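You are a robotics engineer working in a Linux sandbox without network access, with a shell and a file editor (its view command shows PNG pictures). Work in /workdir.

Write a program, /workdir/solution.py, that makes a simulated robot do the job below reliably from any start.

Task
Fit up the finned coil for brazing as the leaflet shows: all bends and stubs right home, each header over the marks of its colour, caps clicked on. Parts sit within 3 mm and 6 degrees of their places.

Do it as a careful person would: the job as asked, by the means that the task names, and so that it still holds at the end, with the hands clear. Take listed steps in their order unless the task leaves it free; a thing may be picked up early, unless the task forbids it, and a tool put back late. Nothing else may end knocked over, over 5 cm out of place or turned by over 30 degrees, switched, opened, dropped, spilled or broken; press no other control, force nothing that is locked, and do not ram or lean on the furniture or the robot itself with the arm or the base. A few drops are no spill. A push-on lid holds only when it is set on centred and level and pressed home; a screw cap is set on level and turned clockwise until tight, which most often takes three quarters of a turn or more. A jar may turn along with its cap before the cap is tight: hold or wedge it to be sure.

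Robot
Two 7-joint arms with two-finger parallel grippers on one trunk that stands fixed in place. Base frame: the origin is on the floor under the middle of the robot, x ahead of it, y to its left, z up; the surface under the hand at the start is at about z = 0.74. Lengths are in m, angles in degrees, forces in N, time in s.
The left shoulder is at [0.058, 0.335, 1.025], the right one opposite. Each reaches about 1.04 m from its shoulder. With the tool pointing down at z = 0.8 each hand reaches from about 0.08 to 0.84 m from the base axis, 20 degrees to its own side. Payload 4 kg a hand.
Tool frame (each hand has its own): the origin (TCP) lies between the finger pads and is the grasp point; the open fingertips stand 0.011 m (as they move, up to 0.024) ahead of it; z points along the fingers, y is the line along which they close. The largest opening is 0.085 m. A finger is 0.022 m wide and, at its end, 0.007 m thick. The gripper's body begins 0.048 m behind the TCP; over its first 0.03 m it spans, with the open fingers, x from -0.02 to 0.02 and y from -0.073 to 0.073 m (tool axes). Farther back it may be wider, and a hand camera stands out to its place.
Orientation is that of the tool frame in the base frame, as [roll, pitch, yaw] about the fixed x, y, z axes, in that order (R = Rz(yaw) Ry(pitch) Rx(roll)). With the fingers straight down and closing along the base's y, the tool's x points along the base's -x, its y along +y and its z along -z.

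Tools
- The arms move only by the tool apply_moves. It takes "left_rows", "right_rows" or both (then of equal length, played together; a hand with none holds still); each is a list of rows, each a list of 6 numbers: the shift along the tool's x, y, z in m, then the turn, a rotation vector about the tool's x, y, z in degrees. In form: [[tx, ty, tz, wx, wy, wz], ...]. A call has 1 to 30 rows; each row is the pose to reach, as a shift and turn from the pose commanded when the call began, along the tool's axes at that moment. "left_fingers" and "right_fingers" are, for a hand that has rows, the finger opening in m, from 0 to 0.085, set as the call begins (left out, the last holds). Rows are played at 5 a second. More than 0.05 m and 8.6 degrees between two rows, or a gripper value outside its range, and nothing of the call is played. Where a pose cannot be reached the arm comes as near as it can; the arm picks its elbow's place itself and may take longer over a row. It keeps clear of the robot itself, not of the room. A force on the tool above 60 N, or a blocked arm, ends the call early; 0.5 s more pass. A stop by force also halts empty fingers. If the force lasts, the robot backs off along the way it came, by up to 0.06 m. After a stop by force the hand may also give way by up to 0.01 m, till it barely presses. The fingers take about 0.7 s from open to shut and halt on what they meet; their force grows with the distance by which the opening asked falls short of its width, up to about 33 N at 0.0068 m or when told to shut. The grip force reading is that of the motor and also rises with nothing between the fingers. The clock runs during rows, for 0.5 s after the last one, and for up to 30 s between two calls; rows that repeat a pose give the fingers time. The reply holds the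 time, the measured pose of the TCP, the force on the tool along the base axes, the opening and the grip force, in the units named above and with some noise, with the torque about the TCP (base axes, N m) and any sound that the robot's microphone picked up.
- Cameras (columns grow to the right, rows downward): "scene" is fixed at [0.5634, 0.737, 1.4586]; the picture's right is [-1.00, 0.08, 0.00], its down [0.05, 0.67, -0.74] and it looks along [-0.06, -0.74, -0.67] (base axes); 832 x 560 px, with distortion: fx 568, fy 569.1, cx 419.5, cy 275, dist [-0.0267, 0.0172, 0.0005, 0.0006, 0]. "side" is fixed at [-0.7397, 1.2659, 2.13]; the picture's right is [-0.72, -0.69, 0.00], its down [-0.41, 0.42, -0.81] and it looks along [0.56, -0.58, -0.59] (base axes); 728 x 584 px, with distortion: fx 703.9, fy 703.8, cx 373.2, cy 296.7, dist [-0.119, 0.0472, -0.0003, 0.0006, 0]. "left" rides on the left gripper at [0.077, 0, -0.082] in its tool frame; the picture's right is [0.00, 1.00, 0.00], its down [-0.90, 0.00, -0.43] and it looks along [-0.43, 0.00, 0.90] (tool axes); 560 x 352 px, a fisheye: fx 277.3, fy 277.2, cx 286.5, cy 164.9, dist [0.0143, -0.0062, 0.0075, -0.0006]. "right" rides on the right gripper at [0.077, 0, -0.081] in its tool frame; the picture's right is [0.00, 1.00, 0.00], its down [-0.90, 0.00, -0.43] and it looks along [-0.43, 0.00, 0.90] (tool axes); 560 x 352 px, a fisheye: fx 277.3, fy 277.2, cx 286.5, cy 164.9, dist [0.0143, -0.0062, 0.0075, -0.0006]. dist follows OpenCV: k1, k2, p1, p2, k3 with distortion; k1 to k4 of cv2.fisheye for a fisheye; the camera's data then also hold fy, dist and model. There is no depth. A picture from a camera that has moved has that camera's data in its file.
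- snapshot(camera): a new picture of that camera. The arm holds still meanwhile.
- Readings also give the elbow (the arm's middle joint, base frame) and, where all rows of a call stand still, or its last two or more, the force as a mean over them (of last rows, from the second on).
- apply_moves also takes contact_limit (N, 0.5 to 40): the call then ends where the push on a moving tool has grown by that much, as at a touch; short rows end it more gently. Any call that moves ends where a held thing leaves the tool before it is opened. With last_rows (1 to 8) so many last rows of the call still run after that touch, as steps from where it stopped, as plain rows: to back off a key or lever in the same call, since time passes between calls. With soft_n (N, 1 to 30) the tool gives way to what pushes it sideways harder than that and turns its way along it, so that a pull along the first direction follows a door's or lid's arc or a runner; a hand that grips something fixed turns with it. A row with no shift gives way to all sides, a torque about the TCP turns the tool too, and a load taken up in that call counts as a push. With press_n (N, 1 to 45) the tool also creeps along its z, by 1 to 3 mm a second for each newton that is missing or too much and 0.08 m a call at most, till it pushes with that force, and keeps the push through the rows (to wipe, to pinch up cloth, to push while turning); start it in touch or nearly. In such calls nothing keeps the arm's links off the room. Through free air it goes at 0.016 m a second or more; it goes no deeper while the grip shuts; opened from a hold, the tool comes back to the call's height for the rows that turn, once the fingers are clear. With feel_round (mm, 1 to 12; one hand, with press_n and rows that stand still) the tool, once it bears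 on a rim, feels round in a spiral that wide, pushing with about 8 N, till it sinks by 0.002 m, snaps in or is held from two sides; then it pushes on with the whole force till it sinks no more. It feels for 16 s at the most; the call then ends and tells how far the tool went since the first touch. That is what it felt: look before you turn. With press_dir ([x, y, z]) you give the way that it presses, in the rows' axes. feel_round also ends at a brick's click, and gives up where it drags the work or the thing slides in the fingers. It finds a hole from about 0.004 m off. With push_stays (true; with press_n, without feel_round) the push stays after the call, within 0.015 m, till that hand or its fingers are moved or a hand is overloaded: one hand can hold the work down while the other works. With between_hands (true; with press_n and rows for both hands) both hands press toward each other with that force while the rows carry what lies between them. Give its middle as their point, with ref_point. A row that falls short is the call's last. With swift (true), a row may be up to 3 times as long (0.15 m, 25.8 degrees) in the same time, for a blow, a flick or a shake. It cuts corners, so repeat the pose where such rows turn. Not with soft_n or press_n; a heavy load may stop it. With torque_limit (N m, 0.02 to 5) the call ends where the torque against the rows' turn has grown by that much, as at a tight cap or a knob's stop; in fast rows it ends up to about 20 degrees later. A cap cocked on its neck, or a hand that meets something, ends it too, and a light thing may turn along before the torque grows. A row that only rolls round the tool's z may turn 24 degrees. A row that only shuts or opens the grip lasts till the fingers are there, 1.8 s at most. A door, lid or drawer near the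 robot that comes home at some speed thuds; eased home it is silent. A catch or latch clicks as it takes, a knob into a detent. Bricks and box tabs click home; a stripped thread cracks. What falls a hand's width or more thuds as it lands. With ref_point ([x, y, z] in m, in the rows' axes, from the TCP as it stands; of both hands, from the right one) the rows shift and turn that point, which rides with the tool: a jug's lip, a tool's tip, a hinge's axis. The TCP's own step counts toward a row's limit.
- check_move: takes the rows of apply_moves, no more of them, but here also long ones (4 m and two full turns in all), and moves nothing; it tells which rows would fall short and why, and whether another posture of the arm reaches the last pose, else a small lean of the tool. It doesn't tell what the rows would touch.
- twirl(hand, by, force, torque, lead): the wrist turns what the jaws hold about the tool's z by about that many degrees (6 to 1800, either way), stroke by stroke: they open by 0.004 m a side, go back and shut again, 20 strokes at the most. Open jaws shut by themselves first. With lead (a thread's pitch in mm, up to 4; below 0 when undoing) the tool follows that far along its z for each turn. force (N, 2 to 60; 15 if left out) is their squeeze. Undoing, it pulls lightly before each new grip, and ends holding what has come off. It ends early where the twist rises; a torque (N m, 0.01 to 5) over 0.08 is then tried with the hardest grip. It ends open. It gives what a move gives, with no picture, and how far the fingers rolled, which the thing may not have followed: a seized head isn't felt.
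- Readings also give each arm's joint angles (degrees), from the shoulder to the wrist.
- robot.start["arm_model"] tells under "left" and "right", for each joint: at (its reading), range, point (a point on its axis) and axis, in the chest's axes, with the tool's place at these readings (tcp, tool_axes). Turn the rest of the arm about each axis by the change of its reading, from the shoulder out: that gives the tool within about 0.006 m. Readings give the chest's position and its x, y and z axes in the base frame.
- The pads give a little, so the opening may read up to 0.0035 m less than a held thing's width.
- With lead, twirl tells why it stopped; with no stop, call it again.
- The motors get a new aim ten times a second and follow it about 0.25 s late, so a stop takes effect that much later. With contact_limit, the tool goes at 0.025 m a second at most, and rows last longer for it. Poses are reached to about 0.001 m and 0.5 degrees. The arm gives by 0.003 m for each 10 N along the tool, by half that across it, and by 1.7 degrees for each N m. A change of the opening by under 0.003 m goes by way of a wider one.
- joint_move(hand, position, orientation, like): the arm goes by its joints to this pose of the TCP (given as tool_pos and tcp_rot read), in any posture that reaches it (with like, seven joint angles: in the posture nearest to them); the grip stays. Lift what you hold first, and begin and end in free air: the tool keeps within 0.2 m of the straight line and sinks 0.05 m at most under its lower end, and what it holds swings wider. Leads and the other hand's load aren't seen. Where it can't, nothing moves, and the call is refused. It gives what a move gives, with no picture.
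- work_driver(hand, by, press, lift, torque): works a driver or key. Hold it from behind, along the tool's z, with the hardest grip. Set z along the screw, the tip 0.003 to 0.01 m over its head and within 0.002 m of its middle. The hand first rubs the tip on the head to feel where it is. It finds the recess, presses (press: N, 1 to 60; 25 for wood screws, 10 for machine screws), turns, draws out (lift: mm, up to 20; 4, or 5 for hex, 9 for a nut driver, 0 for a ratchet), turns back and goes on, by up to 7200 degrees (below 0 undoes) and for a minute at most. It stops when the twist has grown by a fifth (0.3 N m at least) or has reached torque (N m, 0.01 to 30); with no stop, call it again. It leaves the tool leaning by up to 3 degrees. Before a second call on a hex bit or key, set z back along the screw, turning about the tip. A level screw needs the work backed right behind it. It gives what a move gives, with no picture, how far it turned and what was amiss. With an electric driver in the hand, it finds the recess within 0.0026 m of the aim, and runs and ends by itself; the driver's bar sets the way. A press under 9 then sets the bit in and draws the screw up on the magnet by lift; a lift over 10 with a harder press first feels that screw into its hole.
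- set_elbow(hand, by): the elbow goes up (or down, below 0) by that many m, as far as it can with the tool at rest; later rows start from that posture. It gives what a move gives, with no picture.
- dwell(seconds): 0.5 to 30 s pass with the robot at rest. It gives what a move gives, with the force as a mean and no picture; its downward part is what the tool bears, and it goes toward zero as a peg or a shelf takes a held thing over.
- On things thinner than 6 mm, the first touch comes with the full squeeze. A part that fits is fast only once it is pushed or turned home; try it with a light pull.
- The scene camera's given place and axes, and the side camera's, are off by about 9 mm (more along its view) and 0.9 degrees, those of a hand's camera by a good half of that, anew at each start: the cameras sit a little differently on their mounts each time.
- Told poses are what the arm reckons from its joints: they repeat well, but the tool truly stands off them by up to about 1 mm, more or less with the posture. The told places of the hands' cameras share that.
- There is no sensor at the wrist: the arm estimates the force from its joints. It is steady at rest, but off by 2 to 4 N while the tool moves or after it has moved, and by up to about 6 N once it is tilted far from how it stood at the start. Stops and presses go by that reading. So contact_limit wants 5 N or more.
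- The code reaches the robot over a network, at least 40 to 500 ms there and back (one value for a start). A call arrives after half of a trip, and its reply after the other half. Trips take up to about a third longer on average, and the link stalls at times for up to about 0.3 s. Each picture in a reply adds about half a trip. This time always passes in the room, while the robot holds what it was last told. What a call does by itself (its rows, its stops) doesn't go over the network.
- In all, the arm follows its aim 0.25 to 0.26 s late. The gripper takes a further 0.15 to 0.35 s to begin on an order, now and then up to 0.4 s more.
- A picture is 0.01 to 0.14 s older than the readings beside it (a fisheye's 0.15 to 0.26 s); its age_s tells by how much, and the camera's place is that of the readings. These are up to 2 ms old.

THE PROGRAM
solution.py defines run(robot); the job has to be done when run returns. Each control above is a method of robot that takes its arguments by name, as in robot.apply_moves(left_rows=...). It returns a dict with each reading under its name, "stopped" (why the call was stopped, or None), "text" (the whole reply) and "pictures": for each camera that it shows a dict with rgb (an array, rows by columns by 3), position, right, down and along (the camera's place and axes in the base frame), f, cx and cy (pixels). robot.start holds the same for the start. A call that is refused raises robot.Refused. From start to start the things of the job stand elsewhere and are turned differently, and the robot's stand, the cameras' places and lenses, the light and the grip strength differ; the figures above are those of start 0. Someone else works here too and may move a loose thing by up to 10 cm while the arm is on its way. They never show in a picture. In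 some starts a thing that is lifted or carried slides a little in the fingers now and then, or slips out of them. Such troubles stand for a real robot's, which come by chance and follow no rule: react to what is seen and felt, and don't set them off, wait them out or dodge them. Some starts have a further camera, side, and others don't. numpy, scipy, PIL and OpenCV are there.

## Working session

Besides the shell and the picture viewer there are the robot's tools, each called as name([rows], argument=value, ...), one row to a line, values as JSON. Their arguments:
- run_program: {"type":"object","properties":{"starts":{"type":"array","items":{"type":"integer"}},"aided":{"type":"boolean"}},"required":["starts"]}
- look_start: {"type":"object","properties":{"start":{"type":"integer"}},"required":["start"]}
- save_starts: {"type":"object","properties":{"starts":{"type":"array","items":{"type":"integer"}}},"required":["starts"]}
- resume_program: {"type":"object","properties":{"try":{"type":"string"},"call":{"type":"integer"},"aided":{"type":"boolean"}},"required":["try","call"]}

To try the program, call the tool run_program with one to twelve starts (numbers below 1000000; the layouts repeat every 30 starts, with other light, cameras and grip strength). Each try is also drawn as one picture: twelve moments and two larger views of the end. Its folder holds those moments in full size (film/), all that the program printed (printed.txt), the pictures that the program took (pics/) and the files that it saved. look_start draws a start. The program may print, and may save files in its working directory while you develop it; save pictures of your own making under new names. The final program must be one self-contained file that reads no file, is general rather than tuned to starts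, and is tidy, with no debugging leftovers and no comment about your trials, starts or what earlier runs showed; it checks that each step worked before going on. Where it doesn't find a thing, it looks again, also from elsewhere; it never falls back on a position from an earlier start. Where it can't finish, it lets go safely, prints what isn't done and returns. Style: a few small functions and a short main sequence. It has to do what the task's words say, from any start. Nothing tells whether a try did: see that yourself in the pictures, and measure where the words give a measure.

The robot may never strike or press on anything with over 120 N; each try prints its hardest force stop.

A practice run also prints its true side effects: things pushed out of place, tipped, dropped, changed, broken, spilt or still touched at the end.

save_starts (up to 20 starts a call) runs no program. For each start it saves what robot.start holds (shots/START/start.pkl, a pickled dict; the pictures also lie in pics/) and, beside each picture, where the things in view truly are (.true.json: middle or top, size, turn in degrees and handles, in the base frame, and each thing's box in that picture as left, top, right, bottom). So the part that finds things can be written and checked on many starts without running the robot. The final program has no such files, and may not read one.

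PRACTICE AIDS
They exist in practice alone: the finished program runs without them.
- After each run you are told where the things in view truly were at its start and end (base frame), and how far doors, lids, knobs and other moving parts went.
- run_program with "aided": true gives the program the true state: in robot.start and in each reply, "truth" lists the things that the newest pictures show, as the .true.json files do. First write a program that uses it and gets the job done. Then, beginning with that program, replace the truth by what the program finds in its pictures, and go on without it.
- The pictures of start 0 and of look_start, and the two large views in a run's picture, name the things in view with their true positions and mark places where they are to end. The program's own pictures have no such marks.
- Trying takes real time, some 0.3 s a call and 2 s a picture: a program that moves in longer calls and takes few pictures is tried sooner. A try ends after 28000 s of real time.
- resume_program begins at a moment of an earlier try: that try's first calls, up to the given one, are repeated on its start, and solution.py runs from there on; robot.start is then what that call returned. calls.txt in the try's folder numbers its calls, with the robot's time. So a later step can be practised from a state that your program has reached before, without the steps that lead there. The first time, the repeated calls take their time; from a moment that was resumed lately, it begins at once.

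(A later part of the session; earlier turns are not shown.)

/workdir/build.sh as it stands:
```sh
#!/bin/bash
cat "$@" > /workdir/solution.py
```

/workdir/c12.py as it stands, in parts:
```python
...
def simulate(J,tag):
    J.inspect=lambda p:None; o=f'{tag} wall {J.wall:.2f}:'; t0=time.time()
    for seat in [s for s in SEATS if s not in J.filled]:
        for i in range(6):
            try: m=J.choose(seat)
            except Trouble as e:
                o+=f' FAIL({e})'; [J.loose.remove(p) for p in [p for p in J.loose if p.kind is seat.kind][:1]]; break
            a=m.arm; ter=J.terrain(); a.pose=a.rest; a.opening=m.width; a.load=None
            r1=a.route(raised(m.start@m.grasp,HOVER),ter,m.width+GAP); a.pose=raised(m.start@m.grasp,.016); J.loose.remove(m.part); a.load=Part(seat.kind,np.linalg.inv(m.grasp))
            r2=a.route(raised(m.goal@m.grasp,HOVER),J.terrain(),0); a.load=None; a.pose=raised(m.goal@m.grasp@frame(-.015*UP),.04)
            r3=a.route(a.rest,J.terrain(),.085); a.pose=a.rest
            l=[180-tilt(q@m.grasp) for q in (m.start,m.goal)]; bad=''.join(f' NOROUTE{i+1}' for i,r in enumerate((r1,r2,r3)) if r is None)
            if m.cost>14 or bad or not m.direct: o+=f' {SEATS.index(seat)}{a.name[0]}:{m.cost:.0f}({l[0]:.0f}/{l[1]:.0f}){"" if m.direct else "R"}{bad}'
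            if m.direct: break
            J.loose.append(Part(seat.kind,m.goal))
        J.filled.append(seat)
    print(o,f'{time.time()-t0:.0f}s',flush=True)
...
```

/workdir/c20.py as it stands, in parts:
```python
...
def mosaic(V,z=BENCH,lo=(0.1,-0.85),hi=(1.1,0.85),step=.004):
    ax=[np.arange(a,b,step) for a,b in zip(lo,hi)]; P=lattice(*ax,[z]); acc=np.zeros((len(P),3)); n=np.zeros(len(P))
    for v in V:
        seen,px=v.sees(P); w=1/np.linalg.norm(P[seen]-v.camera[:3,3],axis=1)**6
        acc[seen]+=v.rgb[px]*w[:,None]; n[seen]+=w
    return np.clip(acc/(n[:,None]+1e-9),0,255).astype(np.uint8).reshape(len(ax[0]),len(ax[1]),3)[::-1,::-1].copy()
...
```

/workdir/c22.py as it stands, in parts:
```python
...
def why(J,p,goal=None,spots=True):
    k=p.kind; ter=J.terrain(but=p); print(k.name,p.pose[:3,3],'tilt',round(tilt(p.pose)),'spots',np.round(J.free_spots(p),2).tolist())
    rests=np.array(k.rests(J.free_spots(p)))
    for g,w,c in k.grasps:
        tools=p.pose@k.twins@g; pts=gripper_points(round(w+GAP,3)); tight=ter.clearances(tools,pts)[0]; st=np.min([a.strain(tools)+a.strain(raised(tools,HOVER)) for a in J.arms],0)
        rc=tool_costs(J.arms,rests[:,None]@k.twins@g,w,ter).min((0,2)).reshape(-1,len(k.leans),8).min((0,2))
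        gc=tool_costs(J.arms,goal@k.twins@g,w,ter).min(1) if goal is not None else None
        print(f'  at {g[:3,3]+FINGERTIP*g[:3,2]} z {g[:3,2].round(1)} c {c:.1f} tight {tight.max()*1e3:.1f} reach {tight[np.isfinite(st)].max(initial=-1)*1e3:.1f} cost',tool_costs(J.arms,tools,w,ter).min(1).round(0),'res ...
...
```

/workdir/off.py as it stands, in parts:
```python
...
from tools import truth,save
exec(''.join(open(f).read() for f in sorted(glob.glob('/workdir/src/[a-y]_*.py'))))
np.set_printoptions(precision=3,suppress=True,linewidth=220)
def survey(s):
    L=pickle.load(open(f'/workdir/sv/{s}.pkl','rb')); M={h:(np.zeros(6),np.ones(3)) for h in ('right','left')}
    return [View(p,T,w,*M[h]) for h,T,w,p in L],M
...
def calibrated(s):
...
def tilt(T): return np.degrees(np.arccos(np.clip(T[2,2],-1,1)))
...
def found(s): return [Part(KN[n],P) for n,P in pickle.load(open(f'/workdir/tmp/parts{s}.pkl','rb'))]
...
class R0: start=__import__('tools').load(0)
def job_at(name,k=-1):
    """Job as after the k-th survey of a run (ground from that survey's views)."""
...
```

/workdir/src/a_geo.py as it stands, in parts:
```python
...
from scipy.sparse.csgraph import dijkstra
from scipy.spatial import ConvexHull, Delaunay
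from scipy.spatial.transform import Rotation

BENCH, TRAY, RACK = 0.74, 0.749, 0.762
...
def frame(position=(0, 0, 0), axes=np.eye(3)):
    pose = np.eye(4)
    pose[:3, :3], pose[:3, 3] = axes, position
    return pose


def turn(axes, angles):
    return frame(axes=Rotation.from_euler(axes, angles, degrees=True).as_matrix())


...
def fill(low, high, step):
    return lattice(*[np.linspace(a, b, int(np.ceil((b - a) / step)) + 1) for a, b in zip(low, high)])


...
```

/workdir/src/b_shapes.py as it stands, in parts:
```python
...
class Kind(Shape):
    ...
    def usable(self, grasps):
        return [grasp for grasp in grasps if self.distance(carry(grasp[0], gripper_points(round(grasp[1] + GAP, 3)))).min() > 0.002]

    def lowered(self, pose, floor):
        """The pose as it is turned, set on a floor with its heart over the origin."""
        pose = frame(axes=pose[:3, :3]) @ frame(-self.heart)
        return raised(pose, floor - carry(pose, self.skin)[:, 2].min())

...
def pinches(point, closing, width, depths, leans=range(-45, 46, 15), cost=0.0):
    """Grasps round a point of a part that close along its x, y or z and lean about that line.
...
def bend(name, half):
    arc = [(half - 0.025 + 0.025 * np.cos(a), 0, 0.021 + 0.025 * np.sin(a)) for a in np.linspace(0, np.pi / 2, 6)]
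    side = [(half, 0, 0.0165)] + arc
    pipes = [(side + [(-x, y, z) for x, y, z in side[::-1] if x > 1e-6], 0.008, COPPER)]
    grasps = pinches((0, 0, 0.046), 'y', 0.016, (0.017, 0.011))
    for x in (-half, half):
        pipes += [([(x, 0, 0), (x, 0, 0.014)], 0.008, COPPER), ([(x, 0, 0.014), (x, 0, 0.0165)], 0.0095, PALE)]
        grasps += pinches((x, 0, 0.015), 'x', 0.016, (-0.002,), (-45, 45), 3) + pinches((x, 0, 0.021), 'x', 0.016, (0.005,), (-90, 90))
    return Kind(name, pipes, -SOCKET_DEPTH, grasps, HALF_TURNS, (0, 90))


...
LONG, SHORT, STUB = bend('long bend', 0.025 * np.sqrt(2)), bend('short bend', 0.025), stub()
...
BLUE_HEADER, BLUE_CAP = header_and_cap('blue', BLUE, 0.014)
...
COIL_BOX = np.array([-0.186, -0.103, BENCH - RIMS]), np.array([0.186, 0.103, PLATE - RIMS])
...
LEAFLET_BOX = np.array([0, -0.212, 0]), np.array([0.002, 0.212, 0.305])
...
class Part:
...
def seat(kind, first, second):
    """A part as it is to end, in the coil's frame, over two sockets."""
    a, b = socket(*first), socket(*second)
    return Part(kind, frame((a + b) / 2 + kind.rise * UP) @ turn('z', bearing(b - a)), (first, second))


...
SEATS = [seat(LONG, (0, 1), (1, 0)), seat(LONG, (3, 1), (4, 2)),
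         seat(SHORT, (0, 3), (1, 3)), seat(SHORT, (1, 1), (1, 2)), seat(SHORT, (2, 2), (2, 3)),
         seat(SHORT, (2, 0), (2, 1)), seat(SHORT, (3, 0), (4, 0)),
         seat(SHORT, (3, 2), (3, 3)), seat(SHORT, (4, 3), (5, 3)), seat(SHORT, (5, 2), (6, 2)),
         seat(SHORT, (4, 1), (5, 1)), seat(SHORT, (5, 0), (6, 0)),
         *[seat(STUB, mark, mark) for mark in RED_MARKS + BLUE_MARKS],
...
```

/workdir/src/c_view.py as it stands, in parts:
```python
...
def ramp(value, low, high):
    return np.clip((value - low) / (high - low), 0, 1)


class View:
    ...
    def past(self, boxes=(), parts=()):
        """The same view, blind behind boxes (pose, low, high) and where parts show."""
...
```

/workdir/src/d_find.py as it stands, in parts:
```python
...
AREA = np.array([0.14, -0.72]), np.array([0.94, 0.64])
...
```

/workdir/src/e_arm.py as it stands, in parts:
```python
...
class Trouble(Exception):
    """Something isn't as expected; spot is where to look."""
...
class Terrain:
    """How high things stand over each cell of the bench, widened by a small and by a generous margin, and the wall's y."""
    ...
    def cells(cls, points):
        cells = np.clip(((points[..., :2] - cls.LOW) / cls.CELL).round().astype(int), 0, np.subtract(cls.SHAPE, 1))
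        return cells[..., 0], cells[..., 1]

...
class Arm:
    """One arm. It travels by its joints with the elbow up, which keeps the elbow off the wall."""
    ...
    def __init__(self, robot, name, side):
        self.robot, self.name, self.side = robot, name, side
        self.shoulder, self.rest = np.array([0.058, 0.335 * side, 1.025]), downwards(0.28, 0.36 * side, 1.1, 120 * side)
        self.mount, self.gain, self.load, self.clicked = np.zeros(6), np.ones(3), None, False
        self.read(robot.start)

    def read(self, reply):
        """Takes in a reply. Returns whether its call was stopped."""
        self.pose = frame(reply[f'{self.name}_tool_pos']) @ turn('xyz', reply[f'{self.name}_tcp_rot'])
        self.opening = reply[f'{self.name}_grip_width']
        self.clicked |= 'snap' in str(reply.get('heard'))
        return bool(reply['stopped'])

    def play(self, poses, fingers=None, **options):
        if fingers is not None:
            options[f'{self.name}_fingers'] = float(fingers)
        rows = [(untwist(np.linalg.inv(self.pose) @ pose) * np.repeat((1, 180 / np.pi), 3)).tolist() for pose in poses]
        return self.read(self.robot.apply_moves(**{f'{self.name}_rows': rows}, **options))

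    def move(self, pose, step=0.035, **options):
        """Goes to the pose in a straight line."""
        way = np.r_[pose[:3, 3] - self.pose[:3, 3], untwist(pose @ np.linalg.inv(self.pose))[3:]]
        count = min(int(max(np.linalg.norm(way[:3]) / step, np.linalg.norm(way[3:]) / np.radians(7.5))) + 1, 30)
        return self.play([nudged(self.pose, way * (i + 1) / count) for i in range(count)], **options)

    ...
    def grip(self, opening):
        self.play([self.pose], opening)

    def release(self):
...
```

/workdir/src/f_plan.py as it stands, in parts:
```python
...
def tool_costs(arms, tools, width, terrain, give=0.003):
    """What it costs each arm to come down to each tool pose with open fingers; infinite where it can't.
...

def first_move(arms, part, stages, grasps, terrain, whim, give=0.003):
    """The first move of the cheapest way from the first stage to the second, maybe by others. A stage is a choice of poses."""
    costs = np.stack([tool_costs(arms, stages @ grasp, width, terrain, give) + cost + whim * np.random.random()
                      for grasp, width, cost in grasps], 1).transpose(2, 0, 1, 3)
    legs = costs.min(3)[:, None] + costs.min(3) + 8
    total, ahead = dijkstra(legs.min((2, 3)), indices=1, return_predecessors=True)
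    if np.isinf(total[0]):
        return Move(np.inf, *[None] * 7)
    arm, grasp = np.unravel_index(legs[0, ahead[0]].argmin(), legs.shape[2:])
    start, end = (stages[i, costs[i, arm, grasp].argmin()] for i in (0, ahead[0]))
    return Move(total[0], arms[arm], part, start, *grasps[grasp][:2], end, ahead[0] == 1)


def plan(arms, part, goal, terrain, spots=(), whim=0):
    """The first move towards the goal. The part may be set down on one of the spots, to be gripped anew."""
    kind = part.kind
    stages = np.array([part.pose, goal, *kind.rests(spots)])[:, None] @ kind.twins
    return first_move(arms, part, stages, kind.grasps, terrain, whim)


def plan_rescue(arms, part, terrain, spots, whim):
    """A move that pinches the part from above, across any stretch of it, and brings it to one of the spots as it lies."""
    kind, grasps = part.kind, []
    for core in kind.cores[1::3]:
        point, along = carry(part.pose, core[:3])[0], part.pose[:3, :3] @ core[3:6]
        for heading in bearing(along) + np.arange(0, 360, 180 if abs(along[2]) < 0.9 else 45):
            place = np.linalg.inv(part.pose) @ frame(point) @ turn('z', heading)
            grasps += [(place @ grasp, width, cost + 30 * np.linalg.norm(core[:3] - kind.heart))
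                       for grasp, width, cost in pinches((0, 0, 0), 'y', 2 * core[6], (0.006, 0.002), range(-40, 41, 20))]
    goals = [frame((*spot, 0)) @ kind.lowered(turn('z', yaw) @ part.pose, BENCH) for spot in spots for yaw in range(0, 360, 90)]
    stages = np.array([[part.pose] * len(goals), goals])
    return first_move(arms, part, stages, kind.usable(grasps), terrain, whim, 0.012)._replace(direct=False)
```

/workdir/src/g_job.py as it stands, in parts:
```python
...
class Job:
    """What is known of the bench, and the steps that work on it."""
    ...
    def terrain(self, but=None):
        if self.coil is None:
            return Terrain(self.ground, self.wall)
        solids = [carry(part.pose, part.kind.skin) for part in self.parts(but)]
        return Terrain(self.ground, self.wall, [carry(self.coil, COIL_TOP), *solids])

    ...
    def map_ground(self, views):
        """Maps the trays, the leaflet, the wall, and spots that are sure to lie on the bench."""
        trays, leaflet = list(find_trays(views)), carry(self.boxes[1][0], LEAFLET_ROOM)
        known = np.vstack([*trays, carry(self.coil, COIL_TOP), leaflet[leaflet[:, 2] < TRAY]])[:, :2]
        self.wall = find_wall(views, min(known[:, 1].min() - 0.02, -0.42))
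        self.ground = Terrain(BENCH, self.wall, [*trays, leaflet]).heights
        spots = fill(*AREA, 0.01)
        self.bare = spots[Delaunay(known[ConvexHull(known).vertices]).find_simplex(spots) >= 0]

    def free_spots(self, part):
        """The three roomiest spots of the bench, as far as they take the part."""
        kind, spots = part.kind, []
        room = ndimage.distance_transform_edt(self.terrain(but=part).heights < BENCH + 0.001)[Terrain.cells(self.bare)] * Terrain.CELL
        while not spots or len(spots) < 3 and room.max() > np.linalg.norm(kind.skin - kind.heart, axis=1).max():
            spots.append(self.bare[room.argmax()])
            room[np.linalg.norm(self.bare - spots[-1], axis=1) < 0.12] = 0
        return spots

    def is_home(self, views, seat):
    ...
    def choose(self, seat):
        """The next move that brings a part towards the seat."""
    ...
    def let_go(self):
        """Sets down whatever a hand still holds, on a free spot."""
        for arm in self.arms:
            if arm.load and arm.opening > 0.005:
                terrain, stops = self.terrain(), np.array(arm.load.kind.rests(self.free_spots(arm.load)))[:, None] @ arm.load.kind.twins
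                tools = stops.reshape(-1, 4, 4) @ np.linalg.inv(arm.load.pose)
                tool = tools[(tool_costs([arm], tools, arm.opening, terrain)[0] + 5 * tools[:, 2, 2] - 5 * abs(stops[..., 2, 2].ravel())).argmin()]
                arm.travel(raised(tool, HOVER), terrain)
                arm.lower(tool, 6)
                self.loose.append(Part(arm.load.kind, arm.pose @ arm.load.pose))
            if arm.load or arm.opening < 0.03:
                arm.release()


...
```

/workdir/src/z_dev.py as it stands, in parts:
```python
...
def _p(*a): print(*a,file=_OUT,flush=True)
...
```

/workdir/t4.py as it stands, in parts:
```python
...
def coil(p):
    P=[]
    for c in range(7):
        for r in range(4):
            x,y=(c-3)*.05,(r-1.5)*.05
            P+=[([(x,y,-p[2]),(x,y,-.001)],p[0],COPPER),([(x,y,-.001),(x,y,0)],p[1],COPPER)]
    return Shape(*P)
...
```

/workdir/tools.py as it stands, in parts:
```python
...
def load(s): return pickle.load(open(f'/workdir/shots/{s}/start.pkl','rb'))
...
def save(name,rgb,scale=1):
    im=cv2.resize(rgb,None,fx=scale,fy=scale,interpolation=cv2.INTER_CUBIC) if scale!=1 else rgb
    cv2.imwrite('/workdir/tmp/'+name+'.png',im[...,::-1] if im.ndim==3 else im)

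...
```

```bash
cd /workdir; cat > sub.py <<'EOF'
def sub(f,a,b):
    f='/workdir/src/'+f+'.py'; s=open(f).read(); assert s.count(a)==1,(f,a,s.count(a)); open(f,'w').write(s.replace(a,b))
EOF
python - <<'EOF'
from sub import sub
sub('b_shapes',".min() > 0.002]",".min() > 0.0015]")
sub('b_shapes',"pinches((x, 0, 0.015), 'x', 0.016, (-0.002,), (-45, 45), 3)","pinches((x, 0, 0.013), 'x', 0.016, (-0.002,), (-48, 48), 3)")
sub('f_plan','''def first_move(arms, part, stages, grasps, terrain, whim, give=0.003):
    """The first move of the cheapest way from the first stage to the second, maybe by others. A stage is a choice of poses."""
    costs = np.stack([tool_costs(arms, stages @ grasp, width, terrain, give) + cost + whim * np.random.random()
                      for grasp, width, cost in grasps], 1).transpose(2, 0, 1, 3)
''','''def stage_costs(arms, stages, grasps, terrain, whim, give=0.003):
    """The costs by stage, arm, grasp and pose; a stage is a choice of poses for the part. whim varies them from try to try."""
    return np.stack([tool_costs(arms, stages @ grasp, width, terrain, give) + cost + whim * np.random.random()
                     for grasp, width, cost in grasps], 1).transpose(2, 0, 1, 3)


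def first_move(arms, part, stages, grasps, costs):
    """The first move of the cheapest way from the first stage to the second, maybe by others."""
''')
sub('f_plan','''    """The first move towards the goal. The part may be set down on one of the spots, to be gripped anew."""
''','''    """The first move towards the goal. The part may be set down on one of the spots, to be gripped anew.

    A grip that closes along the line of its two feet lets it swivel, so that is a poor one to fit it with.
    """
''')
sub('f_plan','''    return first_move(arms, part, stages, kind.grasps, terrain, whim)
''','''    costs = stage_costs(arms, stages, kind.grasps, terrain, whim)
    costs[1] += [[15 * abs(grasp[0, 1])] for grasp, _, _ in kind.grasps]
    return first_move(arms, part, stages, kind.grasps, costs)
''')
sub('f_plan','''    stages = np.array([[part.pose] * len(goals), goals])
    return first_move(arms, part, stages, kind.usable(grasps), terrain, whim, 0.012)._replace(direct=False)
''','''    stages, grasps = np.array([[part.pose] * len(goals), goals]), kind.usable(grasps)
    return first_move(arms, part, stages, grasps, stage_costs(arms, stages, grasps, terrain, whim, 0.012))._replace(direct=False)
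''')
sub('g_job','''        spots = fill(*AREA, 0.01)
        self.bare = spots[Delaunay(known[ConvexHull(known).vertices]).find_simplex(spots) >= 0]
''','''        self.bare = fill((known[:, 0].min() + 0.04, self.wall + 0.12), known.max(0) - 0.05, 0.01)
''')
sub('g_job','''        """The three roomiest spots of the bench, as far as they take the part."""
        kind, spots = part.kind, []
        room = ndimage.distance_transform_edt(self.terrain(but=part).heights < BENCH + 0.001)[Terrain.cells(self.bare)] * Terrain.CELL
        while not spots or len(spots) < 3 and room.max() > np.linalg.norm(kind.skin - kind.heart, axis=1).max():
            spots.append(self.bare[room.argmax()])
            room[np.linalg.norm(self.bare - spots[-1], axis=1) < 0.12] = 0
        return spots
''','''        """A few spots of the bench, well apart, with room for the part and in easy reach."""
        room = ndimage.distance_transform_edt(self.terrain(but=part).heights < BENCH + 0.001)[Terrain.cells(self.bare)] * Terrain.CELL
        reach = np.min([np.linalg.norm(self.bare - arm.shoulder[:2], axis=1) for arm in self.arms], axis=0)
        roomy, spots = room > np.linalg.norm(part.kind.skin - part.kind.heart, axis=1).max(), []
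        while not spots or len(spots) < 4 and roomy.any():
            spots.append(self.bare[(roomy + room.clip(0, 0.1) - 0.1 * ramp(reach, 0.6, 0.75)).argmax()])
            roomy &= np.linalg.norm(self.bare - spots[-1], axis=1) > 0.15
        return spots
''')
sub('a_geo','from scipy.spatial import ConvexHull, Delaunay\n','')
EOF
rm tmp/g_*; (python c12.py 0 1 3 5 6 8 10 12 > tmp/o1 2>&1 &  python c12.py 017_start2:1 017_start{7,9,14,17,21,29} 29 > tmp/o2 2>&1; wait); cat tmp/o1 tmp/o2
cat > c24.py <<'EOF'
from c22 import *
s=12; V,T,Lf=calibrated(s); J=Job(R0); J.coil=T; J.boxes=[(T,*COIL_BOX),(Lf,*LEAFLET_BOX)]; J.loose=found(s); J.map_ground([v.past(J.boxes,J.loose) for v in V])
print([(p.kind.name,p.spot,round(tilt(p.pose))) for p in J.loose if p.kind not in (LONG,SHORT)])
g=J.terrain().heights; im=cv2.cvtColor(np.clip((g[50:550,100:800]-.72)*1500,0,255).astype(np.uint8),cv2.COLOR_GRAY2RGB)
for k in (STUB,BLUE_HEADER):
  for sp in J.free_spots(Part(k,np.eye(4))): c=Terrain.cells(sp); cv2.circle(im,(int(c[1])-100,int(c[0])-50),4 if k is STUB else 8,(0,255,0),1)
save('a',im[::-1,::-1].copy(),1.5)
EOF
python c24.py
```

```text
0 wall -0.65: 18r:14(6/15) 6s
1 wall -0.55: 14r:33(0/0)R 14r:19(45/45) 15r:33(0/0)R 15l:19(45/45) 18r:17(12/30) 11s
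3 wall -0.65: 15r:19(14/45) 18r:14(7/15) 6s
5 wall -0.65: 18r:18(15/15) 5s
6 wall -0.55: 16r:20(15/15)R 18r:19(20/30) 5s
8 wall -0.55: 18r:16(30/30) 6s
10 wall -0.55: 16r:20(15/15)R 18r:19(30/30) 6s
12 wall -0.60: 14r:21(39/45) 15r:13(20/20)R 15r:20(45/45) 17r:67(31/30)R 17r:40(5/5)R 17r:28(40/45)R 18r:24(15/15) 11s
017_start2:1 wall -0.65: 11l:9(0/0)R 11l:10(0/0)R 11l:10(0/0)R 11l:10(0/0)R 11l:10(0/0)R 11l:10(0/0)R 15r:33(0/0)R 15r:19(45/45) 18r:14(15/15) 11s
017_start7 wall -0.60: 15r:35(0/0)R 15r:20(45/45) 7s
017_start9 wall -0.55: 11l:17(45/45) 18r:40(15/15)R 18r:19(45/45) 7s
017_start14 wall -0.50: 15r:33(45/45) 18r:9(20/20)R 18r:31(11/0)R 18l:17(45/45) 11s
017_start17 wall -0.65: 18r:34(0/0)R 8s
017_start21 wall -0.59: FAIL(no grip leads the short bend to its place) 18r:23(30/30) 19r:15(0/0) 6s
017_start29 wall -0.50: 15r:23(37/45) 18l:14(15/15) 5s
29 wall -0.50: 15r:22(38/45) 18l:14(15/15) 5s
[('red header', array([ 0.527, -0.258]), 0), ('blue header', array([ 0.661, -0.163]), 99), ('stub', array([ 0.524, -0.417]), 96), ('stub', array([ 0.328, -0.418]), 90), ('stub', array([ 0.295, -0.015]), 0), ('stub', array([ 0.467, -0.305]), 0), ('red cap', array([ 0.282, -0.33 ]), 0), ('blue cap', array([ 0.383, -0.341]), 0)]
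```

View /workdir/tmp/a.png

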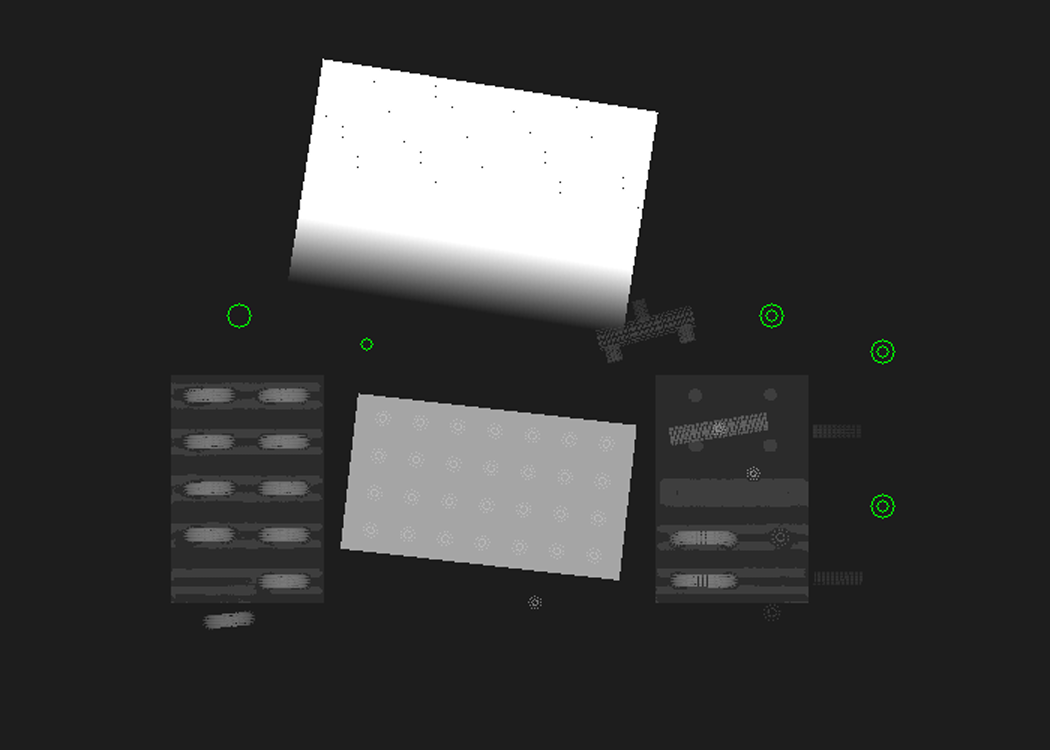

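```bash
cd /workdir; python - <<'EOF'
from sub import sub
sub('g_job','''        """A few spots of the bench, well apart, with room for the part and in easy reach."""
''','''        """Spots of the bench, well apart, with room for the part; two in easy reach of each arm."""
''')
sub('g_job','''        reach = np.min([np.linalg.norm(self.bare - arm.shoulder[:2], axis=1) for arm in self.arms], axis=0)
        roomy, spots = room > np.linalg.norm(part.kind.skin - part.kind.heart, axis=1).max(), []
        while not spots or len(spots) < 4 and roomy.any():
            spots.append(self.bare[(roomy + room.clip(0, 0.1) - 0.1 * ramp(reach, 0.6, 0.75)).argmax()])
            roomy &= np.linalg.norm(self.bare - spots[-1], axis=1) > 0.15
        return spots
''','''        roomy, spots = room > np.linalg.norm((part.kind.skin - part.kind.heart)[:, :2], axis=1).max() + 0.006, []
        for arm in self.arms * 2:
            merit = 2 * roomy + 10 * room.clip(0, 0.1) - ramp(np.linalg.norm(self.bare - arm.shoulder[:2], axis=1), 0.58, 0.72)
            spots.append(self.bare[(merit - sum(np.linalg.norm(self.bare - spot, axis=1) < 0.12 for spot in spots)).argmax()])
        return spots
''')
EOF
python c22.py | head -24
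```

```text
short bend [0.746 0.415 0.747] tilt 90 spots [[0.49, -0.47], [0.48, 0.21], [0.61, -0.47], [0.48, 0.04]]
  at [0.012 0.    0.034] z [ 0.7  0.  -0.7] c 2.2 tight -62.9 reach -1000.0 cost [inf inf] rests [ 0. inf] goal [1. 4.]
  at [0.008 0.    0.038] z [ 0.7  0.  -0.7] c 3.8 tight -62.9 reach -1000.0 cost [inf inf] rests [ 0. inf] goal [1. 1.]
  at [0.009 0.    0.031] z [ 0.5  0.  -0.9] c 1.0 tight -62.9 reach -1000.0 cost [inf inf] rests [ 0. inf] goal [0. 0.]
  at [0.005 0.    0.036] z [ 0.5  0.  -0.9] c 2.5 tight -62.9 reach -1000.0 cost [inf inf] rests [ 0. inf] goal [0. 0.]
  at [0.004 0.    0.03 ] z [ 0.3  0.  -1. ] c 0.2 tight -314.7 reach -1000.0 cost [inf inf] rests [ 0. inf] goal [0. 0.]
  at [0.003 0.    0.035] z [ 0.3  0.  -1. ] c 1.8 tight -317.7 reach -1000.0 cost [inf inf] rests [ 0. inf] goal [0. 0.]
  at [0.    0.    0.029] z [ 0.  0. -1.] c 0.0 tight -317.7 reach -1000.0 cost [inf inf] rests [ 0. inf] goal [0. 0.]
  at [0.    0.    0.035] z [ 0.  0. -1.] c 1.5 tight -317.7 reach -1000.0 cost [inf inf] rests [ 0. inf] goal [0. 0.]
  at [-0.004  0.     0.03 ] z [-0.3  0.  -1. ] c 0.2 tight -316.0 reach -1000.0 cost [inf inf] rests [ 0. inf] goal [0. 0.]
  at [-0.003  0.     0.035] z [-0.3  0.  -1. ] c 1.8 tight -317.7 reach -1000.0 cost [inf inf] rests [ 0. inf] goal [0. 0.]
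  at [-0.008  0.     0.031] z [-0.5  0.  -0.9] c 1.0 tight -314.7 reach -1000.0 cost [inf inf] rests [ 0. inf] goal [0. 0.]
  at [-0.005  0.     0.036] z [-0.5  0.  -0.9] c 2.5 tight -310.7 reach -1000.0 cost [inf inf] rests [ 0. inf] goal [0. 0.]
  at [-0.012  0.     0.034] z [-0.7  0.  -0.7] c 2.2 tight -255.9 reach -1000.0 cost [inf inf] rests [ 1. inf] goal [1. 4.]
  at [-0.008  0.     0.038] z [-0.7  0.  -0.7] c 3.8 tight -259.3 reach -1000.0 cost [inf inf] rests [ 1. inf] goal [1. 1.]
  at [-0.025 -0.001  0.014] z [ 0.   0.7 -0.7] c 5.6 tight -133.7 reach -1000.0 cost [inf inf] rests [1. 2.] goal [inf  5.]
  at [-0.025  0.001  0.014] z [-0.  -0.7 -0.7] c 5.6 tight -215.6 reach -1000.0 cost [inf inf] rests [2. 0.] goal [inf  4.]
  at [-0.025  0.005  0.021] z [ 0.  1. -0.] c 3.0 tight 3.2 reach -1000.0 cost [inf inf] rests [inf  0.] goal [inf inf]
  at [-0.025 -0.005  0.021] z [-0. -1. -0.] c 3.0 tight -32.8 reach -32.8 cost [inf inf] rests [inf  0.] goal [inf inf]
  at [ 0.025 -0.001  0.014] z [ 0.   0.7 -0.7] c 5.6 tight -133.7 reach -1000.0 cost [inf inf] rests [0. 1.] goal [inf  4.]
  at [0.025 0.001 0.014] z [-0.  -0.7 -0.7] c 5.6 tight -192.6 reach -1000.0 cost [inf inf] rests [2. 0.] goal [inf  5.]
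  at [0.025 0.005 0.021] z [ 0.  1. -0.] c 3.0 tight 3.2 reach -1000.0 cost [inf inf] rests [inf  0.] goal [inf inf]
  at [ 0.025 -0.005  0.021] z [-0. -1. -0.] c 3.0 tight 3.2 reach 3.2 cost [inf  3.] rests [inf  0.] goal [inf inf]
stub [ 0.703 -0.382  0.75 ] tilt 90 spots [[0.49, -0.48], [0.43, 0.24], [0.62, -0.48], [0.56, 0.24]]
```

```bash
cd /workdir; (python c12.py 0 1 3 5 6 8 10 12 > tmp/o1 2>&1 &  python c12.py 017_start2:1 017_start{7,9,14,17,21,29} 29 > tmp/o2 2>&1; wait); cat tmp/o1 tmp/o2
```

```text
0 wall -0.65: 18r:14(6/15) 5s
1 wall -0.55: 14r:33(0/0)R 14r:19(45/45) 15r:34(0/0)R 15r:20(45/45) 18r:17(12/30) 10s
3 wall -0.65: 15r:19(14/45) 18r:14(7/15) 5s
5 wall -0.65: 18r:18(15/15) 5s
6 wall -0.55: 16r:20(15/15)R 18r:19(20/30) 5s
8 wall -0.55: 18r:16(30/30) 5s
10 wall -0.55: 16r:20(15/15)R 18r:19(30/30) 5s
12 wall -0.60: 14r:21(39/45) 15r:13(20/20)R 15r:20(45/45) 17r:67(31/30)R 17r:41(5/90) 18r:24(15/15) 10s
017_start2:1 wall -0.65: 11l:9(0/0)R 11l:9(0/0)R 11l:9(0/0)R 11l:9(0/0)R 11l:9(0/0)R 11l:9(0/0)R 15r:33(0/0)R 15r:19(45/45) 18r:14(15/15) 13s
017_start7 wall -0.60: 15r:35(0/0)R 15r:21(45/45) 7s
017_start9 wall -0.55: 11l:17(45/45) 18r:40(15/15)R 18r:20(45/45) 8s
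017_start14 wall -0.50: 15r:33(45/45) 18r:9(20/20)R 18r:32(11/0)R 18l:18(45/45) 12s
017_start17 wall -0.65: 18r:34(0/0)R 8s
017_start21 wall -0.59: 11l:60(0/0)R 11r:44(0/0)R 11r:30(42/48)R 18r:23(30/30) 19r:15(0/0) 6s
017_start29 wall -0.50: 15r:23(37/45) 18l:14(15/15) 5s
29 wall -0.50: 15r:22(38/45) 18l:14(15/15) 5s
```

```bash
cd /workdir; python - <<'EOF'
s=open('c12.py').read()
s=s.replace("            J.loose.append(Part(seat.kind,m.goal))","""            k=seat.kind; P=m.goal; lean=min(k.leans,key=lambda l:abs(l-tilt(P))); R=[k.lowered(turn('xz',(lean,y)),BENCH)@t for y in range(0,360,3) for t in k.twins]
            P=frame((*Part(k,P).spot,0))@max(R,key=lambda Q:np.trace(Q[:3,:3].T@P[:3,:3])); J.loose.append(Part(k,P))""")
open('c12.py','w').write(s)
EOF
python c12.py 017_start2:1 12 017_start14; cat > c24.py <<'EOF'
from c22 import *
J=job_at('017_start2',1)[0]; J.filled=SEATS[:11]; p=[p for p in J.loose if p.kind is SHORT and tilt(p.pose)>60][0]; J.loose=[q for q in J.loose if q is p or q.kind not in(LONG,SHORT)]; J.inspect=lambda p:None
m=J.choose(SEATS[11]); print(m.goal,m.grasp); p.pose=m.goal; why(J,p,J.coil@SEATS[11].pose)
EOF
python c24.py | cut -c1-150 | grep -v "\[inf inf\] rests"
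```

```text
017_start2:1 wall -0.65: 11l:9(0/0)R 11l:12(0/0)R 11l:47(0/0)R 11l:30(42/48)R 15r:33(0/0)R 15r:19(45/45) 18r:14(15/15) 8s
12 wall -0.60: 14r:21(39/45) 15r:13(20/20)R 15r:20(45/45) 17r:67(31/30)R 17r:41(5/90) 18r:24(15/15) 10s
017_start14 wall -0.50: 15r:33(45/45) 18r:9(20/20)R 18r:32(0/0)R 18l:18(45/45) 10s
[[-0.897 -0.408  0.168  0.657]
 [ 0.249 -0.153  0.956  0.099]
 [-0.365  0.9    0.239  0.757]
 [ 0.     0.     0.     1.   ]] [[-0.832  0.418  0.365 -0.02 ]
 [-0.2    0.388 -0.9    0.016]
 [-0.518 -0.821 -0.239  0.046]
 [ 0.     0.     0.     1.   ]]
short bend [0.657 0.099 0.757] tilt 76 spots [[0.41, -0.53], [0.74, 0.29], [0.53, -0.51], [0.66, 0.14]]
```

```bash
cd /workdir; python - <<'EOF'
from sub import sub
sub('e_arm',"self.mount, self.gain, self.load, self.clicked = np.zeros(6), np.ones(3), None, False","self.mount, self.gain, self.load, self.shut, self.clicked = np.zeros(6), np.ones(3), None, False, False")
sub('e_arm',"        self.play([self.pose], opening)\n","        self.shut = opening == 0\n        self.play([self.pose], opening)\n")
sub('g_job',"            if arm.load or arm.opening < 0.03:\n","            if arm.shut:\n")
EOF
cat > zz_drop.py <<'EOF'

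# ---- dev only: open the fingers on the way now and then, to practise picking dropped parts up again
_RS=None; _DROP=[None,0]
_pick=Job.pick
def _mypick(self,move):
    global _RS
    _pick(self,move)
    if _RS is None: _RS=np.random.RandomState(int(abs(self.coil[0,3])*1e8)%100000)
    p={'short bend':.16,'long bend':.25,'stub':.3}.get(move.part.kind.name,.35)
    _DROP[0]=_RS.randint(0,7) if _RS.rand()<p and _DROP[1]<7 else None
Job.pick=_mypick
def _fall(arm):
    _DROP[:]=None,_DROP[1]+1; _p('DROP',arm.load.kind.name,'at',np.round(arm.pose[:3,3],3)); arm.play([arm.pose]*3,min(.085,arm.opening+.025)); arm.play([arm.pose]*3,0); return True
_hop=Arm.hop
def _myhop(self,pose):
    if self.load and _DROP[0] is not None:
        _DROP[0]-=1
        if _DROP[0]<0: return _fall(self)
    return _hop(self,pose)
Arm.hop=_myhop
_present=Job.present
def _mypresent(self,move):
    t=_present(self,move)
    if _DROP[0] is not None and _DROP[0]<2: _fall(move.arm); raise Trouble('dropped',move.goal[:2,3])
    _DROP[0]=None
    return t
Job.present=_mypresent
EOF
./build.sh src/*.py zz_drop.py; python -c "import solution"; rm -f dev.txt
```

```text
(no output)
```

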